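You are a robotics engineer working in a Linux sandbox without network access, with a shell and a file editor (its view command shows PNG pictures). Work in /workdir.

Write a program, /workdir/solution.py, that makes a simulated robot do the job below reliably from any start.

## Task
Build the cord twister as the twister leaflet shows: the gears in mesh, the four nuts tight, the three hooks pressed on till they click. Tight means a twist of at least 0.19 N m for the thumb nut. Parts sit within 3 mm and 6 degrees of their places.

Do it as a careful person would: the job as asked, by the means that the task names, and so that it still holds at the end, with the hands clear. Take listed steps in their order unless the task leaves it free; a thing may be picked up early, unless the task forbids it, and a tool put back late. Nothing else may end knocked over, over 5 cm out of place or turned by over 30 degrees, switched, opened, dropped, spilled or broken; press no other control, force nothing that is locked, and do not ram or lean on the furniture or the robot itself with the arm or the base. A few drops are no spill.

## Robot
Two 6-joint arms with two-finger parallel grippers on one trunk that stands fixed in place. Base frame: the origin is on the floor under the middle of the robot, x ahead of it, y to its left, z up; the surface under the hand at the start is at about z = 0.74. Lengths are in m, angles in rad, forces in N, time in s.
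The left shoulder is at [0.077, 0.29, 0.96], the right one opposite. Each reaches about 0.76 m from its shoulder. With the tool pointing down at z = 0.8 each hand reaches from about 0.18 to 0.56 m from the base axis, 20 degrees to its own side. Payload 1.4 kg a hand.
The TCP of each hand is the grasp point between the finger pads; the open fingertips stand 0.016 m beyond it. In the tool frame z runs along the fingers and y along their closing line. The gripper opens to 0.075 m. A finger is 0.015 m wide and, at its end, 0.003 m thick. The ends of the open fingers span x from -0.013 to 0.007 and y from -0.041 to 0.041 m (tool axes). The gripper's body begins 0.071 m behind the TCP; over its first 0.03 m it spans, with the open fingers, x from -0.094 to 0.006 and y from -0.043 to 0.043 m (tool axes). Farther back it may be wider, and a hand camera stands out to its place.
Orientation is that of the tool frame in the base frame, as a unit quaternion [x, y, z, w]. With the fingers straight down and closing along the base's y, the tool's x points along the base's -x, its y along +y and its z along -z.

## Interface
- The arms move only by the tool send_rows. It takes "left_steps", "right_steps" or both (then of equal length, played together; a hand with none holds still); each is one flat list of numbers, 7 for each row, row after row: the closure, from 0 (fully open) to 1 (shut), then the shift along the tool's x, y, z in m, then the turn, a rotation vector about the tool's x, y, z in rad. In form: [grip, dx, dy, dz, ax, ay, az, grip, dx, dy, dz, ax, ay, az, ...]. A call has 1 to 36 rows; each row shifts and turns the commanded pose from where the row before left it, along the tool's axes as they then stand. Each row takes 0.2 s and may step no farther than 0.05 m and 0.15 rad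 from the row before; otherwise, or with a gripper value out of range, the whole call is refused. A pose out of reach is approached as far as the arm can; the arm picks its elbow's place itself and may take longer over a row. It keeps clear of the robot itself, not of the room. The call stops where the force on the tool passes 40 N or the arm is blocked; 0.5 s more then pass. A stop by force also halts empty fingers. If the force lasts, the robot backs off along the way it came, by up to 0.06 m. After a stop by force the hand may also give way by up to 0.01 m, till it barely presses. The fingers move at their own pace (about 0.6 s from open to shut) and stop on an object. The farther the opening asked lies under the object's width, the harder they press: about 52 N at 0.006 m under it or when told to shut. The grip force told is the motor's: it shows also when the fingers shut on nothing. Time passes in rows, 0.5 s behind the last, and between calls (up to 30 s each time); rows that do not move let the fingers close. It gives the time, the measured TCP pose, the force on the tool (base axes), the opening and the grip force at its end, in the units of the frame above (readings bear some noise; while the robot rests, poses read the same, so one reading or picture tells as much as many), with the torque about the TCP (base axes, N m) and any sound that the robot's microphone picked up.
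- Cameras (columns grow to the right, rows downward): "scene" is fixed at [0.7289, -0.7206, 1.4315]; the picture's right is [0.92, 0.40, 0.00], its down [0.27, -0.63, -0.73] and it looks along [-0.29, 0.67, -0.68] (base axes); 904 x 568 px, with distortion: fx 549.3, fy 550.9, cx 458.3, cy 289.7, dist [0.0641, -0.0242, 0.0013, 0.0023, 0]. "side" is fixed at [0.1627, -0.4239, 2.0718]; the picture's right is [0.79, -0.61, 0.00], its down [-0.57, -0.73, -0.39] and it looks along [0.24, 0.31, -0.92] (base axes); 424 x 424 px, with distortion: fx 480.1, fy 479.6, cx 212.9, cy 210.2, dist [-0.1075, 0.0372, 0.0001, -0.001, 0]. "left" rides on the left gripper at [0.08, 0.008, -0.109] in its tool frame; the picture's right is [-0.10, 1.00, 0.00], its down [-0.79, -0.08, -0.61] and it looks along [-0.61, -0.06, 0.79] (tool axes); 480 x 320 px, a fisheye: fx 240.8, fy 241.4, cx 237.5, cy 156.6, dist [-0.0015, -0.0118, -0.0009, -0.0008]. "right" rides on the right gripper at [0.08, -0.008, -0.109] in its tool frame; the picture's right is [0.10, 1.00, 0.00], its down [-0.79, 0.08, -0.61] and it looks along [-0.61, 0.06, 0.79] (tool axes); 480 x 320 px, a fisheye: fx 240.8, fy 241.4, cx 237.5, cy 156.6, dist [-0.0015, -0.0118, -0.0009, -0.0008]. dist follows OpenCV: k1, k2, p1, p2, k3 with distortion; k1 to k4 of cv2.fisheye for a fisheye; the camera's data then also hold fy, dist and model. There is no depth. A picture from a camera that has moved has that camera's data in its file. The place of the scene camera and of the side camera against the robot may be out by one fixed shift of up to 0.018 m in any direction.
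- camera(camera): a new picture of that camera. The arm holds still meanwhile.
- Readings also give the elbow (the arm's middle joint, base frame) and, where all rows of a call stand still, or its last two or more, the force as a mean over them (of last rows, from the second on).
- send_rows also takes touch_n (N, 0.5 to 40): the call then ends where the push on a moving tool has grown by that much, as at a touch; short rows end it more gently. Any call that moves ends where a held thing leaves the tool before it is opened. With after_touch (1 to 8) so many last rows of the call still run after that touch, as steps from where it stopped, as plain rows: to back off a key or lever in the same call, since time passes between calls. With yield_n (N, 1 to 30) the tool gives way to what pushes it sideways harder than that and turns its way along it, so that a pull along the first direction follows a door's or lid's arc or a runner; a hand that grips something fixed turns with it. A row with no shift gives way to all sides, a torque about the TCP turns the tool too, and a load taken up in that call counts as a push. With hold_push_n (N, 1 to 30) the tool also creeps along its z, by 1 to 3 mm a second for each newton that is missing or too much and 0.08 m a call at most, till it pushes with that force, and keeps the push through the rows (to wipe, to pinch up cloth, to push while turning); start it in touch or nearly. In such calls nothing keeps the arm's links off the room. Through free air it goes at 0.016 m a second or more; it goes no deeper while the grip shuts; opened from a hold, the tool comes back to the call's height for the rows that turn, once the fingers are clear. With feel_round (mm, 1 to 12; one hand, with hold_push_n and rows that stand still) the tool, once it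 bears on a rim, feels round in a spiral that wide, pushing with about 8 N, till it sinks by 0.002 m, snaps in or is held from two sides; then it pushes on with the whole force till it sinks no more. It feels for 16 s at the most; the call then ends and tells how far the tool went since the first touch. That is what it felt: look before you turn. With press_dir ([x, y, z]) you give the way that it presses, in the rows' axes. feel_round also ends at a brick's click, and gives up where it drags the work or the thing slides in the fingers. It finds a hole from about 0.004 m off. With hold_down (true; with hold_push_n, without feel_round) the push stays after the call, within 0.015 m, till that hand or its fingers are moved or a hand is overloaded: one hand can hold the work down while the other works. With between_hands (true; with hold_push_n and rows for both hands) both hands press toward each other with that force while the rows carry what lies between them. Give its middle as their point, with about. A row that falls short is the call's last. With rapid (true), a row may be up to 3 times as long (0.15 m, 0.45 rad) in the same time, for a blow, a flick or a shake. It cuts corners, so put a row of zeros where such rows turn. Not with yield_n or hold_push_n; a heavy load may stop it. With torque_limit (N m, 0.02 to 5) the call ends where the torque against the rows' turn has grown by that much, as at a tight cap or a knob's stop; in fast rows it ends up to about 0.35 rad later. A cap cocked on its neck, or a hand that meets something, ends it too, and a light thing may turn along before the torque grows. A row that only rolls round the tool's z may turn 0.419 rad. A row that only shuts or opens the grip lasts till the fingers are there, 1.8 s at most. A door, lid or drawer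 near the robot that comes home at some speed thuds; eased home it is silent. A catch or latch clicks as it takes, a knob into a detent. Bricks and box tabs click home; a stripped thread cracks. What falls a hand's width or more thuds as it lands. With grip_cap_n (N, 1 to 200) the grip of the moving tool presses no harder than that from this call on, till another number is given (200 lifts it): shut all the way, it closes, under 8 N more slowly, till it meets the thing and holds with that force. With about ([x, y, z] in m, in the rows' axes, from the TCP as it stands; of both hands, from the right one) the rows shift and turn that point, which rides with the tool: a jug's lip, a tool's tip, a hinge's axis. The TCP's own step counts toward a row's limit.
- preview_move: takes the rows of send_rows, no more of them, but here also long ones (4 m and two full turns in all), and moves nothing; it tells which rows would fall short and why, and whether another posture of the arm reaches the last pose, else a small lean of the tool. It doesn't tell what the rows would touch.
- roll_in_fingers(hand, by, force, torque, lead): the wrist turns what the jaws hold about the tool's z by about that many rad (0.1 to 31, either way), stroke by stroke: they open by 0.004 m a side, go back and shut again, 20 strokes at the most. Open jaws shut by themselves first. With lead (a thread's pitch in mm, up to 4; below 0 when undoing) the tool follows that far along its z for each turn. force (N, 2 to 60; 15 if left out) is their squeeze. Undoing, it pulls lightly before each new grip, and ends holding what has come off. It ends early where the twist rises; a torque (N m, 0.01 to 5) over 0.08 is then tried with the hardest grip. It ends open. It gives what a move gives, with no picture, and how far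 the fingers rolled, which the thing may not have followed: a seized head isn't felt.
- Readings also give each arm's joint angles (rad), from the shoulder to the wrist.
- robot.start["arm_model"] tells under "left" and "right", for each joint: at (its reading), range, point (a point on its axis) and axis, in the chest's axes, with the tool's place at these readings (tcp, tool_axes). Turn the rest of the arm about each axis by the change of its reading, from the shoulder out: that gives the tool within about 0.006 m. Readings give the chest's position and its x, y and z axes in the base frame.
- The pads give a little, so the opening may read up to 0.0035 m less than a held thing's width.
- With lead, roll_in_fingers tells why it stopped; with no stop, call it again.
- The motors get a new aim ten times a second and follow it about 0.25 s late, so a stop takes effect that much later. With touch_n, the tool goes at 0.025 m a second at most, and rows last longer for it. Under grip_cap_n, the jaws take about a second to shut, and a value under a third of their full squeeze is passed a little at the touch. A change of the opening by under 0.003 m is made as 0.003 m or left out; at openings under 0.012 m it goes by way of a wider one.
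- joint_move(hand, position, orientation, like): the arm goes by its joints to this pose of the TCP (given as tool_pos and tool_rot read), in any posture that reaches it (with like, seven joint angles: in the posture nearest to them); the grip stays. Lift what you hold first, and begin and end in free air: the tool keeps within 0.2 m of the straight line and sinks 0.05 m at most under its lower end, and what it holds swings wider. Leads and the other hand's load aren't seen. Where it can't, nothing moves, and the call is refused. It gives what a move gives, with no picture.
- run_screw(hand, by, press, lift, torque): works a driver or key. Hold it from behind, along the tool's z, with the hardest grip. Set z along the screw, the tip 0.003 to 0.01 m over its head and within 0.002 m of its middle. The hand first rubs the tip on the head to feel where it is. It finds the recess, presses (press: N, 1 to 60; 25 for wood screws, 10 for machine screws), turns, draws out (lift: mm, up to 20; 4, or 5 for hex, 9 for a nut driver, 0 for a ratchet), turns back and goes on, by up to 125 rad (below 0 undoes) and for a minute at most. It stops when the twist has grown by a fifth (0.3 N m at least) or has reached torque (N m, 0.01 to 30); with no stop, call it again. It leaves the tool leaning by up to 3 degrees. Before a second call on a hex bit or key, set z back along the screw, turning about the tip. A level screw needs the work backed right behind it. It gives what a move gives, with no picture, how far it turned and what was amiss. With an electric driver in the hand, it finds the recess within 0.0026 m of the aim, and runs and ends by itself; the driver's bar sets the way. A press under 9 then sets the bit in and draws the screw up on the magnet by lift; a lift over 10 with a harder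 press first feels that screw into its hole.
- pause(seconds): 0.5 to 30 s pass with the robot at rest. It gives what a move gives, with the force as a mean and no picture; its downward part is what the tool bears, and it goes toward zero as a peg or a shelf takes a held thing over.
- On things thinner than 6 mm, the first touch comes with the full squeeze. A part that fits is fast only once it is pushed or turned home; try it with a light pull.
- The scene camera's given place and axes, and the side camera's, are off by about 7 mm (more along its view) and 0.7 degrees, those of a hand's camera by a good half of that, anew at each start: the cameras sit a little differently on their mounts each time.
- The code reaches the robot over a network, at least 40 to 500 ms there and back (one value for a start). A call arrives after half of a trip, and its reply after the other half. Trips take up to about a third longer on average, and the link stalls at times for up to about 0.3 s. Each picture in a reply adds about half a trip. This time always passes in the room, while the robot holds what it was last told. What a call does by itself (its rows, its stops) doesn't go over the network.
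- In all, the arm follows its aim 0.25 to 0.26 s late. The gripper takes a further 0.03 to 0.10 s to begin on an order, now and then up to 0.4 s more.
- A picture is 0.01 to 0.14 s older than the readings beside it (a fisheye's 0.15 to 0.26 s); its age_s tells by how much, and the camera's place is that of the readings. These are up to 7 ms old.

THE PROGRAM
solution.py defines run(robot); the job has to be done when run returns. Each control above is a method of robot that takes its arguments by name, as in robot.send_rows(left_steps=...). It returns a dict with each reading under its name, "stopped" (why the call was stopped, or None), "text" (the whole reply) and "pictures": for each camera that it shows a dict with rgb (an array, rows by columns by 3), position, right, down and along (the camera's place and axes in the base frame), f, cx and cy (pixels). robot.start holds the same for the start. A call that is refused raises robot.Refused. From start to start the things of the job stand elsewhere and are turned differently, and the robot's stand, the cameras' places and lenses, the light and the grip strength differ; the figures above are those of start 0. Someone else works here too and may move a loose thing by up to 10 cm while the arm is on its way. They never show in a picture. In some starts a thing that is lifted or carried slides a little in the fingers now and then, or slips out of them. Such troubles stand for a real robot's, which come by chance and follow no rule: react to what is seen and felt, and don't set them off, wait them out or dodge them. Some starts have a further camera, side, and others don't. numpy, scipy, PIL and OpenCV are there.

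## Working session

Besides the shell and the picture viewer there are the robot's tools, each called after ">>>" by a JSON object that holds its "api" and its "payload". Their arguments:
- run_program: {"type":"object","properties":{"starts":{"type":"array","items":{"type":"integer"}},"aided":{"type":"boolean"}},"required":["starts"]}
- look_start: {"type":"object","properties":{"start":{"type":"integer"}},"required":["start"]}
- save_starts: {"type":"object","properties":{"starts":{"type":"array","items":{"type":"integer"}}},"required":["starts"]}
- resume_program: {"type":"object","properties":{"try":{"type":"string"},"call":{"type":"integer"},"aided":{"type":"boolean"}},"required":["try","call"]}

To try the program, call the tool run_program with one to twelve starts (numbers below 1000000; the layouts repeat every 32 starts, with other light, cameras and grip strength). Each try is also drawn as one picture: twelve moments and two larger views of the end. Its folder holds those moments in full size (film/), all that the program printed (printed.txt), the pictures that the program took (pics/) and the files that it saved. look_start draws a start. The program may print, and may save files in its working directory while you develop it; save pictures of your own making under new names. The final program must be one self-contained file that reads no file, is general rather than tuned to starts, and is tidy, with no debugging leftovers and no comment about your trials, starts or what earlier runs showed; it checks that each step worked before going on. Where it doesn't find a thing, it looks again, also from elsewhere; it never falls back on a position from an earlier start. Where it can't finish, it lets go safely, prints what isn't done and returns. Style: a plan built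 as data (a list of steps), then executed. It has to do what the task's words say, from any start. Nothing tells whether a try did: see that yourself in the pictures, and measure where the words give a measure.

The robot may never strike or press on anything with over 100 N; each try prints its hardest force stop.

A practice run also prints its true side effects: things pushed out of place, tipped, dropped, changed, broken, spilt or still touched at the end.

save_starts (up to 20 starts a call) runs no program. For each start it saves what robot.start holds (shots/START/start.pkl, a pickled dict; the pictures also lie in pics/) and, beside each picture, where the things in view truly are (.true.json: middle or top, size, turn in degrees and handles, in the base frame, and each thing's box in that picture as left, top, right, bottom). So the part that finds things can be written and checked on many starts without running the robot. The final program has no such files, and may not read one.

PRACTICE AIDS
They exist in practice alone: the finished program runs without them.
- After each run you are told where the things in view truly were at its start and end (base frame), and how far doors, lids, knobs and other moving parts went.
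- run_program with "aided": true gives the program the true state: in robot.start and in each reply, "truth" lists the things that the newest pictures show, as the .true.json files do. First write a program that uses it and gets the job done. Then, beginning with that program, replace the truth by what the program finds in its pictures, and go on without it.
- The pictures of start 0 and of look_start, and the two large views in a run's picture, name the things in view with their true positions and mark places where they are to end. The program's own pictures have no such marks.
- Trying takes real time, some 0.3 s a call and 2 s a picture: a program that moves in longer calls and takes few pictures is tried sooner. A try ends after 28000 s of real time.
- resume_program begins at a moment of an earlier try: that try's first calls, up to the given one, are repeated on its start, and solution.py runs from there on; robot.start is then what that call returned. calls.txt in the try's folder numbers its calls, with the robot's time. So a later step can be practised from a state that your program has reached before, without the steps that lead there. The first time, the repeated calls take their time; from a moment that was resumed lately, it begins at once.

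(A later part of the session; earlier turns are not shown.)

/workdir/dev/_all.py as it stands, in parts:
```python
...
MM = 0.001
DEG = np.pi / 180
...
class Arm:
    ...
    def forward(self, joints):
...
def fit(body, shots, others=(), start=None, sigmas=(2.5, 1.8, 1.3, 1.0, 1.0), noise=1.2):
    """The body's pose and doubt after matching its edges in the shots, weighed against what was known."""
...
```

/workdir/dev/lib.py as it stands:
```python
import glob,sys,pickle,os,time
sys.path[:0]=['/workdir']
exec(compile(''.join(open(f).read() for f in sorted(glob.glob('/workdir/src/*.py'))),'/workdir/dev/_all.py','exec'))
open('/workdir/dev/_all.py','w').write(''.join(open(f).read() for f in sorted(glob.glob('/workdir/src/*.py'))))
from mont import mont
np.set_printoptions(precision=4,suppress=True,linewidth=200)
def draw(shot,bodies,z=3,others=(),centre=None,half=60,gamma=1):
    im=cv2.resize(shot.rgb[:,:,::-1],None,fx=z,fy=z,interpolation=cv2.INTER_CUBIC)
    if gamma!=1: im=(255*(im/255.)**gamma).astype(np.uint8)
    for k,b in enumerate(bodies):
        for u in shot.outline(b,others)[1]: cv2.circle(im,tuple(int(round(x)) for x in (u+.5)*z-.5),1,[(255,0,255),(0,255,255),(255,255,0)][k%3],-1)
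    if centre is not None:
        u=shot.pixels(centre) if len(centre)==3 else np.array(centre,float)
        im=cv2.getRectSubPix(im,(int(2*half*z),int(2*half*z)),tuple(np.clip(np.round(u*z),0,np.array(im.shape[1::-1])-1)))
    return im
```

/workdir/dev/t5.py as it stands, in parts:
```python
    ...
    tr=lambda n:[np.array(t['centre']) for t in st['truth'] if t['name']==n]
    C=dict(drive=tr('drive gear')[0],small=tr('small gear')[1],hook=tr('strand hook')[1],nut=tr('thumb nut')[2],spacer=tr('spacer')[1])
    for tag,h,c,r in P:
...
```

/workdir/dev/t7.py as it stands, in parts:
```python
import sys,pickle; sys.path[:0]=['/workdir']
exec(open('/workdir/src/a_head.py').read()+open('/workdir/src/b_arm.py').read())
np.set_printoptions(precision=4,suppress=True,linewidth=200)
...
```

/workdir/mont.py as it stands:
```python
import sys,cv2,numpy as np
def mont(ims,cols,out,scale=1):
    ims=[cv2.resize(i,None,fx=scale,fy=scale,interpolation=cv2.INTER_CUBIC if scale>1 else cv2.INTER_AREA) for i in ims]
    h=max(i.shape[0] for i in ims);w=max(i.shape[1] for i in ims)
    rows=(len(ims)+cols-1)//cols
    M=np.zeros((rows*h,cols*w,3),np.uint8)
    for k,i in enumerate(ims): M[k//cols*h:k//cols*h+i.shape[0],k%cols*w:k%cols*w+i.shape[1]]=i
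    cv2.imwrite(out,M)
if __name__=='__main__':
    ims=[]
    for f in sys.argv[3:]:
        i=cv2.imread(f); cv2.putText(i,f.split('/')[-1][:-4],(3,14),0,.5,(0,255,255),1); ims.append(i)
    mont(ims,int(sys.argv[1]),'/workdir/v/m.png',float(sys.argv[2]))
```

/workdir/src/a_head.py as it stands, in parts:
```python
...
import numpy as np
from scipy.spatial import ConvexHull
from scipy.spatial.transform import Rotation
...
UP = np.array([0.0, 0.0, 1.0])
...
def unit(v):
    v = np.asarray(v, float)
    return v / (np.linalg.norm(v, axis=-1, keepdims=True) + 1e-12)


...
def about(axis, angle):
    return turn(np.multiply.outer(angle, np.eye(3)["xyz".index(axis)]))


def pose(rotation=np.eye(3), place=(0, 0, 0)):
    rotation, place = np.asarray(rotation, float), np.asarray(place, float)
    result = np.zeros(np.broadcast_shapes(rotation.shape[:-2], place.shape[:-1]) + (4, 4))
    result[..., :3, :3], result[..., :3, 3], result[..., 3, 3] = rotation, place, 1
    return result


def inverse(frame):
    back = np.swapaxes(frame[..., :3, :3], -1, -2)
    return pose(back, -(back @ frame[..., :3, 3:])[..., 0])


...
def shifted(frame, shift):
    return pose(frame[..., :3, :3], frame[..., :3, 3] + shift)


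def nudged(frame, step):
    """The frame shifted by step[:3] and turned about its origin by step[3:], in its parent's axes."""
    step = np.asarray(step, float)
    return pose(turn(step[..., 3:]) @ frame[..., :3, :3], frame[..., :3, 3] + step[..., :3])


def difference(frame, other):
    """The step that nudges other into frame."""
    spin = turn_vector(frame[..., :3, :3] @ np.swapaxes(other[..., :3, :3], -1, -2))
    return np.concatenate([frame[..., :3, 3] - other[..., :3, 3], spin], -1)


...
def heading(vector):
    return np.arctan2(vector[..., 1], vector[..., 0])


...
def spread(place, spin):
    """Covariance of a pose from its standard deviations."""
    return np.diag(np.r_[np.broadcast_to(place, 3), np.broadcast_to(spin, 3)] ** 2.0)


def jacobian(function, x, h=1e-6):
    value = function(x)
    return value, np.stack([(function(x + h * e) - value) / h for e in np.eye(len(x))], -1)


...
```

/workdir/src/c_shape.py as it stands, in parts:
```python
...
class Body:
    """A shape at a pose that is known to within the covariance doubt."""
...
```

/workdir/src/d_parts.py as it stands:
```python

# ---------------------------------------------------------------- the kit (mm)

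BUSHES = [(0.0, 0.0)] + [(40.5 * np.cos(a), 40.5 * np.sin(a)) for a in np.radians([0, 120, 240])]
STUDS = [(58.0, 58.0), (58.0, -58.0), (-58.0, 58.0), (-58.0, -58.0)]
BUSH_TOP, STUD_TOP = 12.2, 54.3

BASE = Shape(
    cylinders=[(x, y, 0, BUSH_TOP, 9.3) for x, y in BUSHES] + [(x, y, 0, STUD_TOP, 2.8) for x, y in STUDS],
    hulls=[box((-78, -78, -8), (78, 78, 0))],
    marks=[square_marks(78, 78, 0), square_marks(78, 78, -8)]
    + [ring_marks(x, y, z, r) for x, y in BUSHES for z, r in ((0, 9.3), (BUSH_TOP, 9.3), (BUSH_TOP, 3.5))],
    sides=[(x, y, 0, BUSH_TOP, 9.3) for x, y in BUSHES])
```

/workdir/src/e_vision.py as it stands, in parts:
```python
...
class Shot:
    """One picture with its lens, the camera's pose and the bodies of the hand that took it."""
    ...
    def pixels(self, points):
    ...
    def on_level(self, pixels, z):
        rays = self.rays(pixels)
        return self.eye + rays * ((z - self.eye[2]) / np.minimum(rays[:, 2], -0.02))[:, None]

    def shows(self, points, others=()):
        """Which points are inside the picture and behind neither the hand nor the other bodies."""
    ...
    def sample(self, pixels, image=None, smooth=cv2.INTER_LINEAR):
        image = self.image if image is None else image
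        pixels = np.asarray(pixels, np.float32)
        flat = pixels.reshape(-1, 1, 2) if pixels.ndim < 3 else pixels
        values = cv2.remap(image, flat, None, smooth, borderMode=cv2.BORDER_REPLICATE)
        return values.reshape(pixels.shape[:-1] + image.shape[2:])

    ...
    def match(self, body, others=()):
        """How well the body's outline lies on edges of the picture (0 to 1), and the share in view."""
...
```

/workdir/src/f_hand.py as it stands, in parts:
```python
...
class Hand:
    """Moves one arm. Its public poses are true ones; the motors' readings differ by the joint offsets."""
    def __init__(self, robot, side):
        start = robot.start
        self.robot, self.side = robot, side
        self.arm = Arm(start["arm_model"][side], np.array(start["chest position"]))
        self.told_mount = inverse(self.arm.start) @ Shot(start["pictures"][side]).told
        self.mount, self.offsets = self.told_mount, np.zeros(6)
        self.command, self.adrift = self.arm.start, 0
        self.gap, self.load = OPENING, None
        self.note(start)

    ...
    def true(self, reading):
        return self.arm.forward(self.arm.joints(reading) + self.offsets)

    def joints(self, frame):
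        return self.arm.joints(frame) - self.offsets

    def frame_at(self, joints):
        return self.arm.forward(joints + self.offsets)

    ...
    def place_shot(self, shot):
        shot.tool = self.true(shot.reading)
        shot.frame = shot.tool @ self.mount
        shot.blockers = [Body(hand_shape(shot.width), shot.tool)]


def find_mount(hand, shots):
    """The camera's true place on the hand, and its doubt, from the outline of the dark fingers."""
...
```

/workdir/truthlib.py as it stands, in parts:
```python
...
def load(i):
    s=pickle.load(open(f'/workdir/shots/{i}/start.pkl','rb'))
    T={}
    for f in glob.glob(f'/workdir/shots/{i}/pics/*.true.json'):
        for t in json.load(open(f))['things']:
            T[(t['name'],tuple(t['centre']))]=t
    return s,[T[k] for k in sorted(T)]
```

```bash
cd /workdir && cat dev/t3.py dev/t4.py; cat truthlib.py; python3 mont.py 4 0.62 shots/{0,5,26,30}/pics/000_left.png shots/{0,5,26,30}/pics/000_right.png runs/006_start5/pics/0{17,20,22,25}_left.png
```

```text
import sys; sys.path[:0]=['/workdir','/workdir/dev']
from e0 import *
from mont import mont
from scipy.optimize import least_squares
def bushes(c):
    im=c.im;o=((im[...,0]-im[...,1])/(im.sum(2)+20)>.06)&(im[...,1]>im[...,2])
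    gr=(im[...,1]>1.1*im[...,0])&(im[...,1]>im[...,2]*.95)
    n,l,stt,cen=cv2.connectedComponentsWithStats(o.astype(np.uint8));out=[]
    for i in range(1,n):
        if 30<stt[i,4]<1500:
            ring=cv2.dilate((l==i).astype(np.uint8),np.ones((9,9),np.uint8))>cv2.dilate((l==i).astype(np.uint8),np.ones((5,5),np.uint8))
            if gr[ring].mean()>.5: out.append(cen[i])
    return np.array(out)
g=np.array([.076,.008,.010,.0095,.004,.04,.058,.053,.003]);sh=base_shape(g)
V=[]
for run in('005_start5','005_start7','005_start0','005_start3'):
  st,PP=pics(run)
  cv=[t for t in st['truth'] if t['name']=='gear cover'][0]['centre']
  for h in('left','right'):
    m=finger_mask([c for k,c,r in PP if k==h])
    for k,c,r in PP:
        if k==h:c.mask=m
  for h,c,r in PP[:44]:
    b=bushes(c)
    if len(b)!=4: continue
    T0=inv(c.T)@mk(t=[cv[0]-.03,cv[1]+.227,.78]);Q=np.c_[sh.cyls[:4,:2],np.full(4,.008)]
    u=c.proj(ap(T0,Q));u+=b.mean(0)-u.mean(0);m=b[np.linalg.norm(u[:,None]-b,axis=2).argmin(1)]
    x=least_squares(lambda x:np.r_[(c.proj(ap(tw(x)@T0,Q))-m).ravel(),x[:3]/.01,x[3:]/.06],np.zeros(6)).x
    T,q,C=refine(c,tw(x)@T0,sh,sigs=(6,4,3,2))
    V.append([run,h,c,r,T,q])
print(len(V))
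free=[0,1,2,3,4,6,7,8]
for sig in(3,2,2,1.5,1.5,1,1,1,1,1):
    Hs=np.zeros((8,8));bs=np.zeros(8);back=[];res={}
    for v in V:
        c,T=v[2],v[4];P,D,K,ok=visible(c,T,sh);eye=inv(T)[:3,3]
        u,n=normals(c,T,P[ok],D[ok]);off,w=find(c,u,n,np.ceil(2.5*sig),sig);m=u+off[:,None]*n
        def f(x):
            gg=g.copy();gg[free]+=x[6:]
            Pp=base_shape(gg).edges(eye)[0][ok] if x[6:].any() else P[ok]
            return ((c.proj(ap(T@tw(x),Pp))-m)*n).sum(1)
        r,J=jac(f,np.zeros(14));W=w/(1+(r/(.5*sig))**2);H=J.T@(W[:,None]*J);b=J.T@(W*r)
        A=np.linalg.inv(H[:6,:6]);v[5]=(w*(abs(r)<.7)).sum()/len(w)
        if v[5]>.35 or sig>1.5: Hs+=H[6:,6:]-H[6:,:6]@A@H[:6,6:];bs+=b[6:]-H[6:,:6]@A@b[:6]
        back.append((A,H[:6,6:],b[:6]))
        for k,a,ww in zip(K[ok],r,w): res.setdefault(k,[]).append((a,ww))
    d=-np.linalg.solve(Hs,bs);g[free]+=d;sh=base_shape(g)
    for v,(A,B,b) in zip(V,back): v[4]=v[4]@tw(-A@(b+B@d))
    print(sig,g*1000,np.median([v[5] for v in V]))
for k,a in res.items():
    a=np.array(a);print(k,len(a),'w %.2f med %.2f mad %.2f'%(a[:,1].mean(),np.median(a[a[:,1]>.5,0]),np.median(abs(a[a[:,1]>.5,0]))),end=' | ')
pickle.dump([(v[0],v[1],v[2].T,v[3],v[4],v[5]) for v in V],open('/workdir/dev/basefits.pkl','wb'))
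V.sort(key=lambda v:np.linalg.norm(v[4][:3,3]))
ims=[]
for v in V[:4]:
    u=(v[2].proj(v[4][:3,3])*4).astype(int);y=max(u[1]-280,0);x=max(u[0]-450,0)
    ims.append(draw(v[2],v[4],sh,4)[y:y+600,x:x+900])
mont(ims,2,'/workdir/v/a.png')
import sys; sys.path[:0]=['/workdir','/workdir/dev']
from e0 import *
from scipy.optimize import least_squares
F=pickle.load(open('/workdir/dev/basefits.pkl','rb'))
IDX=[0,1,3,4,5,6]
class K:
    def __init__(s,m,chest):
        s.at=np.array(m['at'])[IDX]; s.pt=np.array(m['point'])[IDX]+chest; s.ax=np.array(m['axis'])[IDX]; s.ax/=np.linalg.norm(s.ax,axis=1)[:,None]
        s.T0=mk(Rot.from_matrix(np.array(m['tool_axes']).T).as_matrix(),np.array(m['tcp'])+chest)
    def chain(s,q):
        T=np.eye(4);pts=[];axs=[]
        for i in range(6):
            pts.append(ap(T,s.pt[i]));axs.append(T[:3,:3]@s.ax[i])
            r=rv(s.ax[i]*(q[i]-s.at[i]));T=T@mk(r,s.pt[i]-r@s.pt[i])
        return T@s.T0,np.array(pts),np.array(axs)
    def tau(s,q):
        T,p,a=s.chain(q)
        coms=[(1,(p[1]+p[2])/2,1.4),(2,(p[2]+p[3])/2,1.0),(3,p[4],.45),(4,p[5],.4),(5,ap(T,[-.04,0,-.08]),.7)]
        return np.array([sum(a[i]@np.cross(c-p[i],[0,0,-9.81*m]) for j,c,m in coms if j>=i) for i in range(6)])
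if __name__=='__main__':
  for run in('005_start5','005_start7','005_start0','005_start3'):
    L=pickle.load(open(f'/workdir/runs/{run}/log.pkl','rb'));st=L[0][1]
    A={h:K(st['arm_model'][h],np.array(st['chest position'])) for h in('left','right')}
    hist={h:[np.array(l[4][h+'_joint angles'])[IDX] for l in L if l[0]=='go'] for h in A}
    times=[l[4]['time'] for l in L if l[0]=='go']
    D=[]
    for r_,h,Tn,r,T,q in F:
        if r_==run and q>.65:
            qq=np.array(r[h+'_joint angles'])[IDX];i=times.index(r['time'])
            Tt=mk(Rot.from_quat(r[h+'_tool_rot']).as_matrix(),r[h+'_tool_pos'])
            D.append((h,qq,A[h].tau(qq),np.sign(qq-hist[h][i-1]),Tn,T,inv(Tt)@Tn,A[h].chain(qq)[0]))
    mount={h:(lambda M:mk(Rot.from_matrix(M[:,:3,:3]).mean().as_matrix(),M[:,:3,3].mean(0)))(np.array([d[6] for d in D if d[0]==h])) for h in A}
    cv=[t for t in st['truth'] if t['name']=='gear cover'][0]['centre']
    print(run,len(D),cv)
    for name,pc,pb,pd in(('off',0,0,0),('off+comp',1,0,0),('off+comp+lash',1,1,0),('all',1,1,1)):
        def f(x,raw=False):
            out=[]
            for h,q,tau,dr,Tn,T,M,T0 in D:
                y=x[7:].reshape(2,30)[int(h=='right')]
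                Tq=A[h].chain(q+y[:6]+y[6:12]*tau+y[12:18]*np.tanh(tau/.05)+y[18:24]*dr)[0]
                Tc=Tq@inv(T0)@Tn@tw(y[24:30]);Ts=T.copy();Ts[:3,3]*=1+x[6]
                E=inv(tw(x[:6]))@Tc@Ts
                out.append(np.r_[E[:3,3]/.0005,lg(E)/.002])
            if raw: return np.array(out)
            pri=np.r_[[.05]*6,[.02 if pc else 1e-7]*6,[.02 if pb else 1e-7]*6,[.02 if pd else 1e-7]*6,[.003]*3,[.007]*3]
            return np.r_[np.ravel(out),x[7:]/np.tile(pri,2),x[3:5]/1e-3]
        x=np.zeros(67);x[:3]=cv[0]-.03,cv[1]+.227,.78
        for it in range(4):
            r,J=jac(f,x);x=x-np.linalg.lstsq(J,r,rcond=None)[0]
        r=f(x,True);print('  ',name,'rms mm',r[:,:3].std(0)*.5,'deg',np.degrees(r[:,3:].std(0)*.002),'base',x[:3],np.degrees(x[5]).round(2),'scale',round(1+x[6],4))
        if name=='all':
          for y in x[7:].reshape(2,30):
            print('      off',np.degrees(y[:6]).round(2),'comp',np.degrees(y[6:12]).round(2),'lash',np.degrees(y[12:18]).round(2),'dir',np.degrees(y[18:24]).round(2),'cam',(y[24:27]*1e3).round(1),np.degrees(y[27:]).round(2))
import json,glob,pickle,numpy as np
def load(i):
    s=pickle.load(open(f'/workdir/shots/{i}/start.pkl','rb'))
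    T={}
    for f in glob.glob(f'/workdir/shots/{i}/pics/*.true.json'):
        for t in json.load(open(f))['things']:
            T[(t['name'],tuple(t['centre']))]=t
    return s,[T[k] for k in sorted(T)]
```

View /workdir/v/m.png

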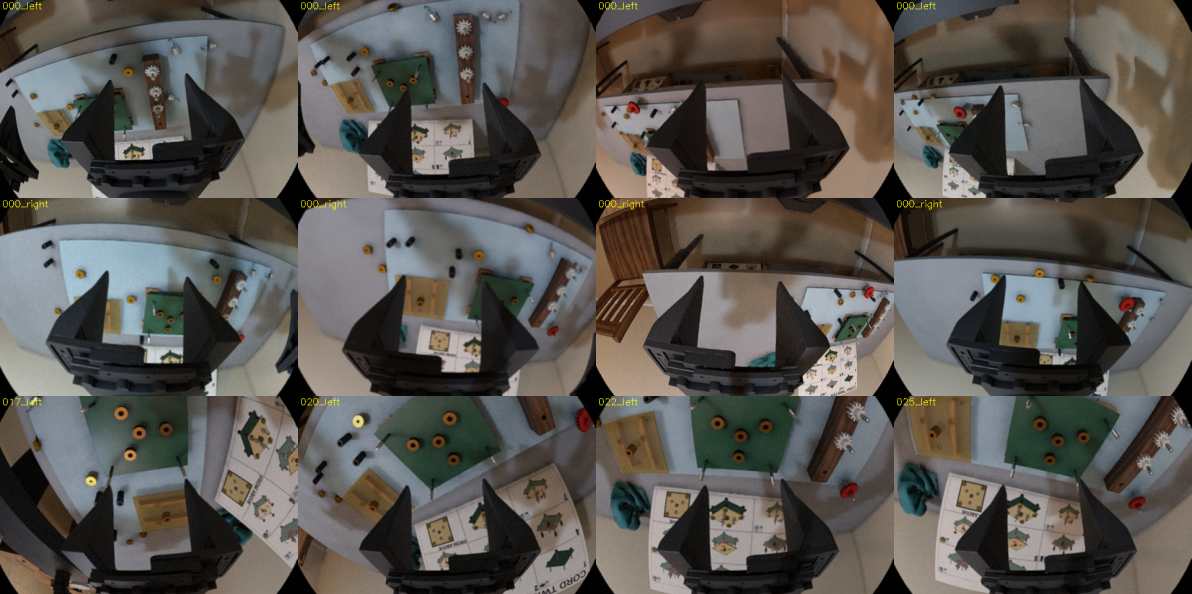

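```bash
cd /workdir && cat > src/h_calibrate.py <<'EOF'

# ---------------------------------------------------------------- calibration

def find_base(shot):
    """The base as this shot alone places it, found by its brown bushes on green; None if it is not seen."""
    red, green, blue = np.moveaxis(shot.image, -1, 0)
    brown = ((red - green) / (red + green + blue + 20) > 0.05) & (red > 1.3 * blue)
    plate = (green > 1.08 * red) & (green > 0.92 * blue)
    count, labels, stats, centres = cv2.connectedComponentsWithStats(brown.astype(np.uint8))
    spots = []
    for k in range(1, count):
        if 12 < stats[k, 4] < 1500:
            inner, outer = (cv2.dilate(np.uint8(labels == k), np.ones((n, n), np.uint8)) for n in (5, 9))
            if plate[outer > inner].mean() > 0.4:
                spots.append(centres[k])
    if len(spots) < 4:
        return None
    spots = shot.on_level(spots, PLATE_LEVEL + 8 * MM)
    found = []
    for centre in spots:
        arms = spots[np.argsort(np.linalg.norm(spots - centre, axis=1))[1:4]] - centre
        star = np.mean(np.exp(3j * heading(arms)))
        if abs(star) > 0.8 and np.all(abs(np.linalg.norm(arms, axis=1) - SHAFT_CIRCLE * MM) < 10 * MM):
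            for yaw in np.angle(star) / 3 + np.radians([0, 120, 240]):
                guess = pose(about("z", yaw), [*centre[:2], PLATE_LEVEL])
                rough = Body(BASE, guess, spread(10 * MM, 3 * DEG))
                body = fit(rough, [shot], sigmas=(5, 4, 3, 2, 1.5, 1, 1))
                found.append((shot.match(body)[0], body))
    score, body = max(found, key=lambda entry: entry[0], default=(0, None))
    return body if score > 0.3 else None


def calibrate(hands, views, base):
    """Finds the joint offsets, the camera mounts and the base's pose that agree with all views of the base.

    views holds, for each hand, pairs of a shot and the base's pose and doubt as that shot placed it.
    """
    mounts = [find_mount(hand, [shot for shot, _ in seen]) for hand, seen in zip(hands, views)]
    records = []
    for k, (hand, seen) in enumerate(zip(hands, views)):
        for shot, body in seen:
            hand.place_shot(shot)
            doubt = body.doubt + spread(0.5 * MM, 0.12 * DEG)
            records.append((k, hand.arm.joints(shot.reading), inverse(shot.frame) @ body.frame,
                            np.linalg.cholesky(np.linalg.inv(doubt)).T))

    def state(x):
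        return (nudged(base.frame, [*x[:3], 0, 0, x[3]]), x[4:16].reshape(2, 6),
                [nudged(mount, step) for (mount, _), step in zip(mounts, x[16:].reshape(2, 6))])

    def view_misses(x):
        frame, offsets, moved = state(x)
        return np.array([weight @ difference(hands[k].arm.forward(joints + offsets[k]) @ moved[k] @ seen, frame)
                         for k, joints, seen, weight in records])

    known = np.zeros((28, 28))
    known[:16, :16] = np.diag(np.r_[0.1, 0.1, 0.3 * MM, 1, [2.5 * DEG] * 12] ** -2.0)
    known[16:22, 16:22], known[22:, 22:] = (np.linalg.inv(doubt) for _, doubt in mounts)
    x = np.zeros(28)
    for scale in (100, 30, 10, 5, 4, 4):
        misses, slopes = jacobian(view_misses, x)
        weights = 1 / (1 + (misses ** 2).sum(1) / scale ** 2)
        x -= np.linalg.solve(known + np.einsum("v,vij,vik->jk", weights, slopes, slopes),
                             known @ x + np.einsum("v,vij,vi->j", weights, slopes, misses))
    frame, offsets, moved = state(x)
    for hand, hand_offsets, mount in zip(hands, offsets, moved):
        hand.offsets, hand.mount = hand_offsets, mount
    return Body(BASE, frame, spread(0.7 * MM, 0.15 * DEG)), np.linalg.norm(view_misses(x), axis=1)
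EOF
sed -i 's/^BUSHES = .*/TABLE_LEVEL, MAT_LEVEL, PLATE_LEVEL = 0.740, 0.748, 0.776\nSHAFT_CIRCLE = 40.5\nBUSHES = [(0.0, 0.0)] + [(SHAFT_CIRCLE * np.cos(a), SHAFT_CIRCLE * np.sin(a)) for a in np.radians([0, 120, 240])]/' src/d_parts.py
cat >> dev/lib.py <<'EOF'
class _R: pass
def load_run(run):
    L=pickle.load(open(f'/workdir/runs/{run}/log.pkl','rb'));r=_R();r.start=L[0][1]
    H={h:Hand(r,h) for h in('left','right')};S=[]
    for l in L:
        if l[0]=='pic' and l[1] in H:
            s=Shot(l[2]['pictures'][l[1]]);s.reading=s.told@inverse(H[l[1]].told_mount);s.width=l[3][l[1]+'_grip_width'];s.side=l[1];s.tag=l[4] if len(l)>4 else None
            H[l[1]].place_shot(s);S.append(s)
    return r.start,H,S
def calib_run(H,S,n=99):
    V=[[(s,b) for s,b in((s,find_base(s)) for s in S if s.side==h) if b][:n] for h in H]
    P=np.array([b.frame for v in V for s,b in v]);y=np.angle(np.mean(np.exp(1j*heading(P[:,:3,0]))))
    base=Body(BASE,pose(about('z',y),[*np.median(P[:,:2,3],0),PLATE_LEVEL]))
    base,m=calibrate(list(H.values()),V,base)
    for s in S:H[s.side].place_shot(s)
    return base,m,V
EOF
cat > dev/t9.py <<'EOF'
exec(open('/workdir/dev/lib.py').read())
for run in('005_start5','005_start7','005_start0','005_start3','006_start5','006_start22'):
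  for n in(5,99):
    st,H,S=load_run(run);t=time.time()
    base,m,V=calib_run(H,S,n)
    cv=[t for t in st['truth'] if t['name']=='gear cover'][0]['centre']
    print(run,[len(v) for v in V],base.frame[:3,3]-cv,np.degrees(heading(base.frame[:3,0])).round(2),np.sort(m).round(1)[[0,len(m)//2,-3,-2,-1]],[np.degrees(h.offsets).round(1) for h in H.values()],round(time.time()-t))
EOF
python3 dev/t9.py
```

```text
005_start5 [5, 5] [-0.029   0.2121  0.001 ] -1.46 [1.3 2.1 2.7 4.4 4.8] [array([-1.6, -0.7,  0.4, -2.1,  0. ,  0.8]), array([-1. ,  0.1,  0.6,  1.4, -2.2, -0.7])] 4
005_start5 [21, 18] [-0.0286  0.2097  0.0009] -1.65 [1.2 2.4 5.  5.1 5.3] [array([-1.7, -0.4,  0.5, -2.4,  0. ,  0.7]), array([-1.2, -0. ,  0.8,  1.5, -2.2, -0.7])] 5
005_start7 [5, 5] [-0.0304  0.2179  0.001 ] -0.62 [1.4 1.9 2.5 2.5 4.5] [array([ 0.4, -0.2,  0.5, -0.8, -2. ,  1.5]), array([-0.9,  0.4,  0.2,  1.2,  0.3, -1.1])] 4
005_start7 [20, 20] [-0.0319  0.2165  0.001 ] -0.74 [  0.4   2.7   5.3   5.8 467.8] [array([ 0.2, -0.4,  1. , -1.2, -2. ,  1.4]), array([-0.9,  0.1,  0.6,  1.2,  0.2, -0.8])] 5
005_start0 [5, 5] [-0.0358  0.2135  0.001 ] -1.41 [0.8 2.1 2.6 4.  4.2] [array([-1.9, -0.6,  1.3, -1.8,  1.4,  2.3]), array([-2. ,  0.3,  0.2,  2.4,  1.6, -1. ])] 4
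005_start0 [21, 18] [-0.0352  0.2091  0.001 ] -1.76 [  0.9   2.4   4.9   5.8 478. ] [array([-2. ,  0.4, -0.3, -1.3,  1.2,  2.5]), array([-2.5,  0.1,  0.7,  2.3,  1.7, -1.1])] 5
005_start3 [5, 5] [-0.0331  0.2204  0.001 ] -0.41 [1.5 2.  2.6 3.3 4.8] [array([-0.6, -0.7,  1.3, -1.2,  0.8,  2.5]), array([-1.1,  1.2, -0.8,  2.4,  0.8,  1. ])] 3
005_start3 [21, 14] [-0.0325  0.2152  0.001 ] -1.15 [1.  2.4 4.6 4.9 5.2] [array([-1.2,  0. ,  0.2, -0.7,  1. ,  2.7]), array([-1.3,  0.7, -0.2,  2.4,  0.6,  1.4])] 4
006_start5 [5, 5] [-0.0259  0.2142  0.001 ] -1.76 [0.3 0.6 0.7 1.  1. ] [array([-0.8,  0.2, -0.7, -2.8, -0.6,  2. ]), array([-0.8, -0.3,  0.1,  1.2, -1.3, -0.1])] 2
006_start5 [16, 9] [-0.0325  0.2054  0.0008] -1.87 [1.6 2.7 4.6 4.9 7.4] [array([-2.3, -0.6,  1.2, -2.9, -0.3,  0.5]), array([-1.9, -1.3,  3.3, -0. , -1.3, -0.9])] 3
006_start22 [5, 5] [-0.0274  0.2192  0.001 ] -1.38 [0.2 0.4 0.8 0.8 1. ] [array([-0.8,  0.2, -0.8, -2.4,  2. , -1.1]), array([ 0. , -0. , -0.1,  0.4, -0.8,  1.4])] 2
006_start22 [6, 14] [-0.0299  0.2097  0.001 ] -1.85 [1.2 2.6 6.6 7.6 8.4] [array([-2. , -0.4,  0.8, -3.6,  1.6, -2. ]), array([-1.4,  0. ,  1.1,  0.3, -0.9,  0.5])] 2
```

```bash
cd /workdir && cat > dev/t10.py <<'EOF'
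exec(open('/workdir/dev/lib.py').read())
D={}
for run in('006_start5','006_start22'):
    st,H,S=load_run(run);base,m,V=calib_run(H,[s for s in S if s.tag!='finger'])
    for s in S:H[s.side].place_shot(s)
    D[run]=(st,H,S,base)
def ortho(s,c,z,half,res):
    xs=np.arange(-half,half,res)+res/2
    X,Y=np.meshgrid(-xs,-xs,indexing='ij');P=np.dstack([c[0]+X,c[1]+Y,0*X+z])
    return s.sample(s.pixels(P),s.rgb,cv2.INTER_CUBIC)[:,:,::-1]
if __name__=='__main__':
  ims=[]
  for run in D:
    st,H,S,base=D[run]
    cv=np.array([t for t in st['truth'] if t['name']=='gear cover'][0]['centre'])
    C=sorted([s for s in S if s.tag=='cover'],key=lambda s:np.linalg.norm(s.eye-cv))[:3]
    for s in C: ims.append(ortho(s,cv-[0,.012,0],.767,.1,.0005))
  mont(ims,3,'/workdir/v/a.png')
EOF
python3 dev/t10.py
```

```text
(no output)
```

View /workdir/v/a.png

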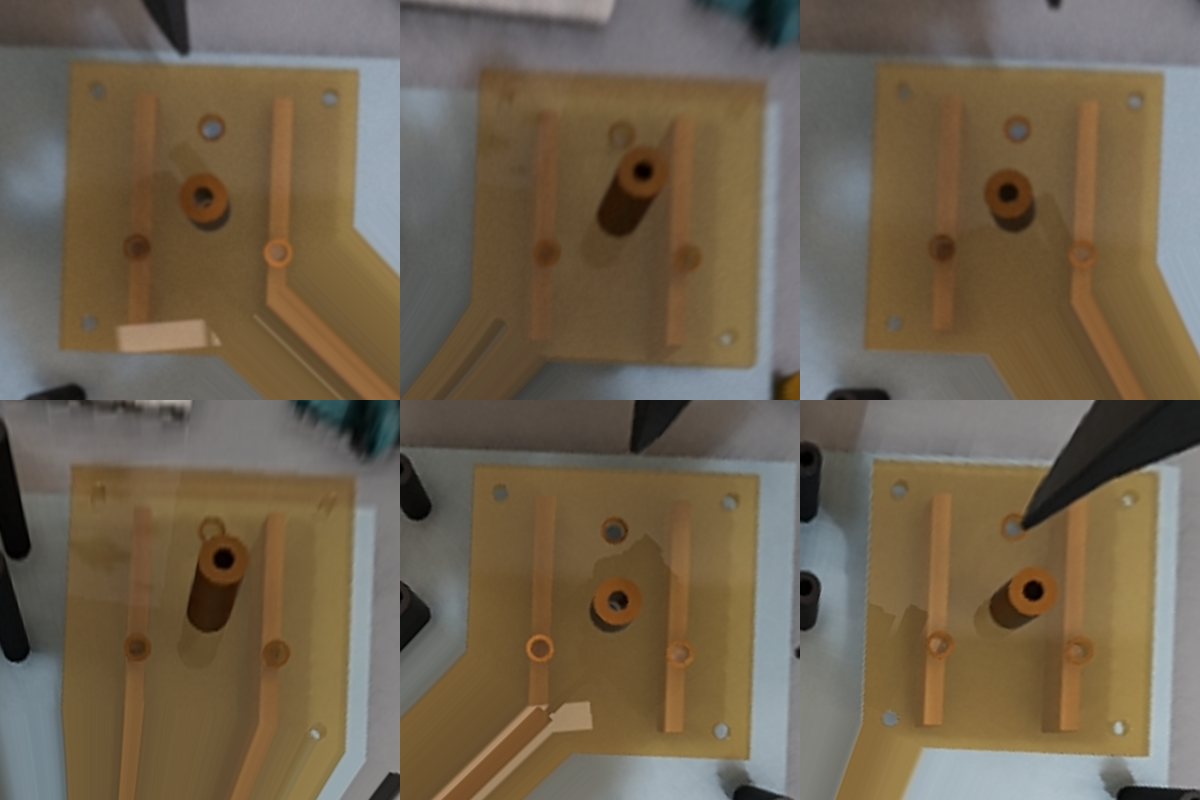

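```bash
cd /workdir && cat > dev/t11.py <<'EOF'
exec(open('/workdir/dev/lib.py').read())
from scipy.optimize import least_squares
for run in('005_start5','005_start7','005_start0','005_start3'):
    st,H,S=load_run(run);base,m,V=calib_run(H,S);hs=list(H.values())
    cv=np.array([t for t in st['truth'] if t['name']=='gear cover'][0]['centre'])
    rec=[];i=0
    for k,v in enumerate(V):
        for s,b in v:
            if m[i]<20:
                b=fit(Body(BASE,base.frame,spread(.01,.1)),[s])
                rec.append((k,hs[k].arm.joints(s.reading),inverse(s.frame)@b.frame,np.linalg.cholesky(np.linalg.inv(b.doubt+spread(.3*MM,.07*DEG))).T))
            i+=1
    for name,pr,pm,ps,py in(('plain',1e-6,.0004,1e-6,1),('mount',1e-6,.02,1e-6,1),('scale',1e-6,.0004,.05,1),('root',.02,.0004,1e-6,1),('yaw0',1e-6,.0004,1e-6,1e-5),('root,yaw0',.02,.0004,1e-6,1e-5)):
        def f(x,raw=0):
            F=pose(about('z',x[3]),[x[0],x[1],PLATE_LEVEL+x[2]]);o=[]
            for k,q,T,W in rec:
                T=T.copy();T[:3,3]*=1+x[34]
                o.append(W@difference(shifted(hs[k].arm.forward(q+x[4+6*k:10+6*k])@nudged(hs[k].mount,x[16+6*k:22+6*k])@T,x[28+3*k:31+3*k]),F))
            if raw:return np.array(o)
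            return np.r_[np.ravel(o),x[2]/.0003,x[3]/py,x[4:16]/.045,x[16:28]/np.tile([pm]*3+[.005]*3,2),x[28:34]/pr,x[34]/ps]
        x=np.zeros(35);x[:2]=base.frame[:2,3]
        for it in range(4):
            r,J=jacobian(f,x,1e-8);x-=np.linalg.lstsq(J,r,rcond=None)[0]
        print(run,'%10s'%name,'chi %.0f'%(f(x)**2).sum(),((x[:2]-cv[:2])*1e3).round(1),np.degrees(x[3]).round(2),np.degrees(x[4:16]).round(1),'root',(x[28:34]*1e3).round(1),'mnt',(x[[16,17,18,22,23,24]]*1e3).round(1),'s %.4f'%x[34])
EOF
python3 dev/t11.py | cut -c1-260; python3 -c "
import pickle;s=pickle.load(open('shots/5/start.pkl','rb'));print(s['arm_model'])"
```

```text
005_start5      plain chi 577 [-29.2 210.1] -1.62 [-1.6 -0.2  0.4 -2.4 -0.   0.7 -1.3  0.2  0.6  1.7 -2.1 -0.6] root [ 0.  0. -0. -0. -0.  0.] mnt [ 0.5  0.  -1.2  0.5  0.1 -0.9] s 0.0000
005_start5      mount chi 546 [-29.3 210.1] -1.61 [-1.6 -0.   0.4 -2.4 -0.   0.7 -1.3  0.3  0.6  1.6 -2.1 -0.8] root [-0.  0. -0.  0. -0. -0.] mnt [ 0.5 -0.1 -2.1  0.2  0.6 -2.1] s 0.0000
005_start5      scale chi 575 [-29.  210.2] -1.62 [-1.6 -0.2  0.4 -2.4 -0.   0.7 -1.3  0.2  0.6  1.6 -2.1 -0.6] root [-0.  0. -0.  0. -0.  0.] mnt [ 0.6  0.  -1.3  0.5  0.1 -0.9] s 0.0012
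005_start5       root chi 563 [-29.6 209.6] -1.75 [-1.9 -0.2  0.3 -2.3 -0.1  0.6 -1.2  0.3  0.5  1.6 -2.  -0.4] root [ 0.4  1.4 -1.1 -0.4 -1.4  0.9] mnt [ 0.5 -0.  -1.3  0.4  0.2 -0.7] s 0.0000
005_start5       yaw0 chi 1012 [-28.8 217.1] -0.0 [-0.7 -0.5  0.8 -2.3 -0.2  0.1 -0.7  1.1 -0.7  1.7 -2.4 -1.7] root [-0. -0. -0.  0.  0.  0.] mnt [ 1.3 -0.  -1.1 -0.7 -0.  -1.3] s 0.0000
005_start5  root,yaw0 chi 565 [-33.  221.2] -0.0 [-0.1 -0.2  0.3 -2.3 -0.1  0.6  0.5  0.3  0.5  1.6 -2.  -0.4] root [-8.8  1.3 -1.1  8.8 -1.3  1. ] mnt [ 0.5 -0.  -1.3  0.4  0.2 -0.7] s 0.0000
005_start7      plain chi 615 [-32.9 217. ] -0.65 [ 0.4 -0.3  0.8 -0.9 -2.2  1.2 -1.   0.5  0.3  1.3  0.3 -0.6] root [ 0.  0. -0. -0. -0.  0.] mnt [ 1.1 -0.1 -0.5  0.3  0.2 -1.5] s -0.0000
005_start7      mount chi 572 [-33.1 217.5] -0.59 [ 0.4 -0.2  0.7 -0.8 -2.2  1.4 -0.9  0.6  0.3  1.3  0.3 -0.9] root [ 0.  0. -0. -0. -0. -0.] mnt [ 1.7 -0.7 -0.7 -0.5  0.9 -3.1] s 0.0000
005_start7      scale chi 615 [-33.  216.9] -0.65 [ 0.4 -0.2  0.8 -0.9 -2.2  1.2 -1.   0.5  0.3  1.3  0.3 -0.6] root [ 0.  0. -0. -0. -0.  0.] mnt [ 1.1 -0.1 -0.5  0.2  0.2 -1.5] s -0.0002
005_start7       root chi 585 [-29.9 199. ] -3.04 [-2.3 -0.4  0.7 -0.8 -2.3  1.  -3.1  0.4  0.3  1.3  0.3 -0.4] root [ 12.4   2.   -1.5 -12.4  -2.   -0.3] mnt [ 1.  -0.2 -0.7  0.   0.3 -1.5] s 0.0000
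005_start7       yaw0 chi 688 [-33.3 219.6] -0.0 [ 0.7 -0.4  1.  -0.9 -2.3  0.9 -0.7  0.6  0.2  1.1  0.1 -1.1] root [-0.  0. -0.  0. -0.  0.] mnt [ 1.5 -0.1 -0.5 -0.4  0.1 -1.6] s -0.0000
005_start7  root,yaw0 chi 589 [-35.4 221.8] -0.0 [ 0.8 -0.4  0.8 -0.9 -2.3  1.  -0.1  0.5  0.3  1.3  0.3 -0.4] root [-3.7  2.2 -1.5  3.7 -2.2 -0.3] mnt [ 1.  -0.2 -0.7  0.   0.4 -1.5] s 0.0000
005_start0      plain chi 574 [-36.3 209.1] -1.78 [-2.2  0.6 -0.3 -1.3  1.3  2.7 -2.4  0.5  0.3  2.6  1.7 -1.2] root [-0.  0.  0.  0. -0. -0.] mnt [-0.   0.4 -1.9  0.7 -0.1 -1.3] s -0.0000
005_start0      mount chi 498 [-36.1 208.9] -1.85 [-2.3  0.9 -0.4 -1.4  1.3  2.3 -2.5  0.6  0.2  2.7  1.7 -1.1] root [-0.  0. -0.  0. -0. -0.] mnt [-1.3  1.6 -4.3  0.5 -0.  -2.4] s 0.0000
005_start0      scale chi 567 [-36.9 209.2] -1.77 [-2.2  0.7 -0.3 -1.2  1.2  2.6 -2.4  0.5  0.3  2.7  1.7 -1.1] root [-0.  0.  0.  0. -0. -0.] mnt [-0.1  0.3 -1.7  0.5 -0.1 -1.2] s -0.0028
005_start0       root chi 527 [-36.4 219.2] -0.63 [-1.2  0.7 -0.2 -1.4  1.2  2.5 -1.   0.  -0.4  3.5  1.8 -0.8] root [-6.3  1.8  0.5  6.3 -1.8 -7.3] mnt [ 0.   0.3 -1.7  0.4  0.1 -1.8] s -0.0000
005_start0       yaw0 chi 1042 [-37.2 217.4] -0.0 [-1.6 -0.2  0.9 -1.4  1.   1.6 -1.5  0.8 -0.1  2.4  1.5 -2.1] root [-0.  0. -0.  0. -0. -0.] mnt [ 2.   0.3 -1.7 -0.3 -0.4 -1.6] s -0.0000
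005_start0  root,yaw0 chi 527 [-36.  224.4] -0.0 [-0.6  0.7 -0.2 -1.4  1.2  2.5 -0.4  0.  -0.4  3.5  1.8 -0.8] root [-9.6  1.7  0.5  9.6 -1.7 -7.3] mnt [ 0.   0.3 -1.7  0.4  0.1 -1.8] s -0.0000
005_start3      plain chi 485 [-33.6 214.8] -1.17 [-1.4  0.2 -0.  -0.6  1.   2.7 -1.2  1.  -0.4  2.7  0.5  1.2] root [-0. -0. -0.  0.  0. -0.] mnt [ 0.8  0.2 -0.8  0.1 -0.2 -1.4] s -0.0000
005_start3      mount chi 434 [-33.5 215.9] -1.08 [-1.3  0.3 -0.1 -0.5  1.   2.6 -1.1  1.3 -0.4  2.5  0.5  1.5] root [-0. -0. -0.  0.  0. -0.] mnt [ 1.   0.8 -1.3 -1.9 -0.9 -4.2] s -0.0000
005_start3      scale chi 482 [-34.1 214.6] -1.19 [-1.4  0.2  0.  -0.5  1.   2.7 -1.1  1.  -0.4  2.8  0.5  1.2] root [-0. -0. -0.  0.  0. -0.] mnt [ 0.7  0.2 -0.6  0.  -0.2 -1.4] s -0.0022
005_start3       root chi 471 [-36.2 225.3] -0.02 [-0.2  0.1 -0.1 -0.4  1.   2.8 -0.   0.6 -0.9  3.5  0.5  1.2] root [-6.4 -0.7 -1.8  6.4  0.7 -6.3] mnt [ 0.7  0.3 -1.   0.  -0.2 -1.7] s -0.0000
005_start3       yaw0 chi 638 [-33.2 221.4] -0.0 [-0.7 -0.1  0.4 -0.6  0.9  2.3 -0.8  1.4 -0.8  2.3  0.5  0.3] root [-0. -0. -0.  0.  0.  0.] mnt [ 1.4  0.2 -0.6 -1.4 -0.5 -1.1] s -0.0000
005_start3  root,yaw0 chi 471 [-36.3 225.6] 0.0 [-0.1  0.1 -0.1 -0.4  1.   2.8  0.   0.6 -0.9  3.5  0.5  1.2] root [-6.5 -0.7 -1.8  6.5  0.7 -6.3] mnt [ 0.7  0.3 -1.   0.  -0.2 -1.7] s -0.0000
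{'left': {'at': [0.17349, 0.09076, 0.0, 1.61827, 1.43466, 1.57411, 0.17174], 'range': [[-2.58309, 3.01942], [-1.53589, 2.05949], [0.0, 0.0], [0.03491, 3.05433], [-1.53589, 1.53589], [0.03491, 3.10669], [-2.05949, 2.05949]], 'point': [[0.06, 0.3, -0.0409], [0.0797, 0.2965, 0.0], [0.0797, 0.2965, 0.0], [0.1032, 0.2924, 0.2629], [0.3504, 0.2491, 0.2886], [0.3892, 0.2423, 0.2145], [0.3502, 0.2493, 0.1793]], 'axis': [[0.0, 0.0, -1.0], [0.1726, 0.985, 0.0], [0.0, 0.0, 0.0], [0.1726, 0.985, 0.0], [0.1726, 0.985, 0.0], [0.985, -0.1726, -0.002], [0.0014, -0.0035, 1.0]], 'slides': [False, False, False, False, False, False, False], 'tcp': [0.306, 0.2498, 0.0484], 'tool_axes': [[-1.0, 0.0017, 0.0014], [0.0017, 1.0, 0.0035], [-0.0014, 0.0035, -1.0]]}, 'right': {'at': [0.78837, 0.33772, 0.0, 1.40988, 1.38963, 1.57202, 0.78662], 'range': [[-2.58309, 3.01942], [-1.53589, 2.05949], [0.0, 0.0], [0.03491, 3.05433], [-1.53589, 1.53589], [0.03491, 3.10669], [-2.05949, 2.05949]], 'point': [[0.06, -0.3, -0.0409], [0.0741, -0.2858, 0.0], [0.0741, -0.2858, 0.0], [0.1357, -0.2238, 0.2491], [0.3132, -0.0452, 0.2651], [0.3413, -0.017, 0.1912], [0.3136, -0.0449, 0.1558]], 'axis': [[0.0, 0.0, 1.0], [-0.7092, 0.705, 0.0], [0.0, 0.0, 0.0], [-0.7092, 0.705, 0.0], [-0.7092, 0.705, 0.0], [-0.705, -0.7092, -0.0043], [0.0039, 0.0023, -1.0]], 'slides': [False, False, False, False, False, False, False], 'tcp': [0.2701, -0.0447, 0.0246], 'tool_axes': [[-1.0, -0.0017, -0.0039], [-0.0017, 1.0, 0.0022], [0.0039, 0.0023, -1.0]]}}
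```

```bash
cd /workdir && python3 - <<'EOF'
import re
p='src/f_hand.py';s=open(p).read()
s=s.replace("self.mount, self.offsets = self.told_mount, np.zeros(6)","self.mount, self.offsets, self.stand = self.told_mount, np.zeros(6), np.zeros(3)")
s=s.replace("""        return self.arm.forward(self.arm.joints(reading) + self.offsets)""","""        return self.frame_at(self.arm.joints(reading))""")
s=s.replace("return self.arm.joints(frame) - self.offsets","return self.arm.joints(shifted(frame, -self.stand)) - self.offsets")
s=s.replace("return self.arm.forward(joints + self.offsets)","return shifted(self.arm.forward(joints + self.offsets), self.stand)")
open(p,'w').write(s)
p='src/h_calibrate.py';s=open(p).read()
a=s.index("    def state(x):")
s=s[:a]+'''    def adopt(x):
        for hand, (mount, _), own in zip(hands, mounts, x[4:].reshape(2, 15)):
            hand.offsets, hand.stand, hand.mount = own[:6], own[6:9], nudged(mount, own[9:])
        return nudged(base.frame, [*x[:3], 0, 0, x[3]])

    def view_misses(x):
        frame = adopt(x)
        return np.array([weight @ difference(hand.frame_at(joints) @ hand.mount @ seen, frame)
                         for hand, joints, seen, weight in records])

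    arm_doubt = np.diag(np.r_[np.radians([0.6, 0.8, 0.8, 2.5, 2.5, 2.5]), 8 * MM, 2 * MM, 1 * MM] ** 2)
    known = np.linalg.inv(block_diag(np.diag(np.r_[0.1, 0.1, 0.3 * MM, 1] ** 2),
                                     arm_doubt, mounts[0][1], arm_doubt, mounts[1][1]))
    x = np.zeros(len(known))
    for scale in (100, 30, 10, 5, 4, 4):
        misses, slopes = jacobian(view_misses, x)
        weights = 1 / (1 + (misses ** 2).sum(1) / scale ** 2)
        x = x - np.linalg.solve(known + np.einsum("v,vij,vik->jk", weights, slopes, slopes),
                                known @ x + np.einsum("v,vij,vi->j", weights, slopes, misses))
    return Body(BASE, adopt(x), spread(0.7 * MM, 0.15 * DEG)), np.linalg.norm(view_misses(x), axis=1)
'''
s=s.replace("for k, (hand, seen) in enumerate(zip(hands, views)):","for hand, seen in zip(hands, views):").replace("records.append((k, hand","records.append((hand, hand")
open(p,'w').write(s)
p='src/a_head.py';s=open(p).read()
s=s.replace("from scipy.spatial import ConvexHull","from scipy.linalg import block_diag\nfrom scipy.spatial import ConvexHull")
open(p,'w').write(s)
EOF
sed -i 's/for n in(5,99)/for n in(6,99)/; s/,round(time/,[(h.stand*1e3).round(1) for h in H.values()],round(time/' dev/t9.py; python3 dev/t9.py | sed 's/array//g' | cut -c1-230
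cat > dev/t12.py <<'EOF'
exec(open('/workdir/dev/t10.py').read().split("if __name__")[0])
ims=[]
for run in D:
    st,H,S,base=D[run]
    tr=lambda n:[np.array(t['centre']) for t in st['truth'] if t['name']==n]
    C=dict(drive=tr('drive gear')[0],small=tr('small gear')[1],hook=tr('strand hook')[1],nut=tr('thumb nut')[2],spacer=tr('spacer')[1])
    for tag,c in C.items():
        V=[s for s in S if s.tag==tag and s.shows(c[None])[0]]
        V.sort(key=lambda s:unit(s.eye-c)[2])
        for s in V[:2]+V[-1:]:
            w=unit(c-s.eye);r=unit(np.cross(w,UP));d=np.cross(w,r);half=.042 if tag in('drive',) else .032
            xs=np.linspace(-half,half,200);Y,X=np.meshgrid(xs,xs,indexing='ij')
            im=s.sample(s.pixels(c+X[...,None]*r+Y[...,None]*d),s.rgb,cv2.INTER_CUBIC)[:,:,::-1].copy()
            im=(255*(im/255.)**.75).astype(np.uint8)
            cv2.putText(im,'%d'%np.degrees(np.arcsin(-w[2])),(2,12),0,.4,(0,255,255));ims.append(im)
mont(ims,6,'/workdir/v/a.png')
EOF
python3 dev/t12.py
```

```text
005_start5 [6, 6] [-0.0304  0.2194  0.001 ] -0.38 [1.4 2.1 3.2 3.3 5.9] [([-0.5, -0.4,  0.1, -2. ,  0. ,  0.7]), ([ 0.2,  0.4,  0.2,  1.5, -2.2, -0.7])] [([-6.1,  1.2, -0.2]), ([ 6.1, -1.2,  0.4])] 4
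005_start5 [21, 18] [-0.0311  0.2183  0.0009] -0.42 [1.2 2.4 4.7 4.8 5.4] [([-0.5, -0.3,  0.5, -2.5,  0. ,  0.7]), ([ 0.1,  0.1,  0.6,  1.6, -2.2, -0.6])] [([-6.6,  0.8,  0.4]), ([ 6.6, -0.8,  0.3])] 5
005_start7 [6, 6] [-0.0317  0.2189  0.001 ] -0.53 [1.3 2.1 2.8 3.  3.2] [([ 0.4, -0.2,  0.2, -0.7, -2. ,  1.4]), ([-0.6,  0.3,  0.2,  1.3,  0.3, -0.9])] [([-1.7,  1. , -0.4]), ([ 1.8, -1. ,  0.3])] 4
005_start7 [20, 20] [-0.0332  0.2187  0.001 ] -0.45 [  0.3   2.6   5.5   5.9 467.6] [([ 0.3, -0.4,  0.9, -1.1, -2. ,  1.3]), ([-0.5,  0.2,  0.6,  1.1,  0.2, -0.7])] [([-1.6,  1.6, -0.5]), ([ 1.6, -1.6,  0.9])] 5
005_start0 [6, 6] [-0.0336  0.2261  0.001 ] -0.06 [0.8 2.2 3.7 3.8 3.9] [([-0.2,  0.1,  0.3, -1.6,  1.3,  2.5]), ([-0.3,  0.5, -0. ,  2.6,  1.6, -0.9])] [([-9.3,  0.9,  0.4]), ([ 9.3, -0.9, -0. ])] 4
005_start0 [21, 18] [-0.0345  0.2254  0.001 ] 0.19 [  0.9   2.5   4.8   6.  478.1] [([-0.3,  0.4, -0.1, -1.4,  1.2,  2.4]), ([-0.3,  0.1,  0.5,  2.4,  1.7, -1. ])] [([-10.2,   1.3,   0.8]), ([10.2, -1.3, -1.1])] 5
005_start3 [6, 6] [-0.0332  0.2267  0.001 ] 0.32 [1.  2.5 2.9 3.  4.3] [([ 0.1, -0.1,  0.3, -0.9,  0.8,  2.6]), ([-0.5,  1.1, -0.6,  2.2,  0.9,  0.9])] [([-5.3, -0.4,  0.3]), ([5.3, 0.4, 0.2])] 4
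005_start3 [21, 14] [-0.0348  0.2253  0.001 ] -0.06 [0.9 2.4 4.6 4.9 5.4] [([-0.1,  0. ,  0.2, -0.7,  1. ,  2.7]), ([-0.2,  0.7, -0.1,  2.4,  0.6,  1.4])] [([-5.8,  0.1, -0.1]), ([ 5.8, -0.1,  0.1])] 5
006_start5 [6, 6] [-0.0339  0.2178  0.001 ] 0.14 [0.7 1.6 1.7 3.1 3.7] [([-0.5, -0.7,  0.9, -3.1, -0.5,  0.4]), ([-0.1, -0.2,  1.3,  0.9, -1. , -1.3])] [([-9.2,  1.8, -0.3]), ([ 9.2, -1.8,  0. ])] 3
006_start5 [16, 9] [-0.0355  0.218   0.0009] -0.23 [1.2 2.5 4.8 6.  6.4] [([-0.7, -0.5,  1.3, -3.1, -0.3,  0.4]), ([ 0.1, -0.4,  1.7,  1.1, -1.3, -0.7])] [([-8.7,  2.2,  1.6]), ([ 8.7, -2.2, -0.2])] 4
006_start22 [6, 6] [-0.0295  0.2207  0.001 ] 0.23 [0.3 1.1 1.3 2.6 3.4] [([-0.8, -0.1,  0.2, -2.8,  1.6, -2.7]), ([ 0.4,  0.5, -0.3,  0.8, -0.7,  0.2])] [([-8.1,  2.3,  0.1]), ([ 8.1, -2.3, -0.1])] 3
006_start22 [6, 14] [-0.0312  0.2206  0.001 ] -0.05 [0.5 2.7 5.3 7.4 8.6] [([-1. , -0.1,  0.2, -2.9,  1.6, -2.6]), ([ 0.5,  0.1,  0.9,  0.5, -0.9,  0.5])] [([-8.8,  3.3,  0.1]), ([ 8.8, -3.3, -0.1])] 3
```

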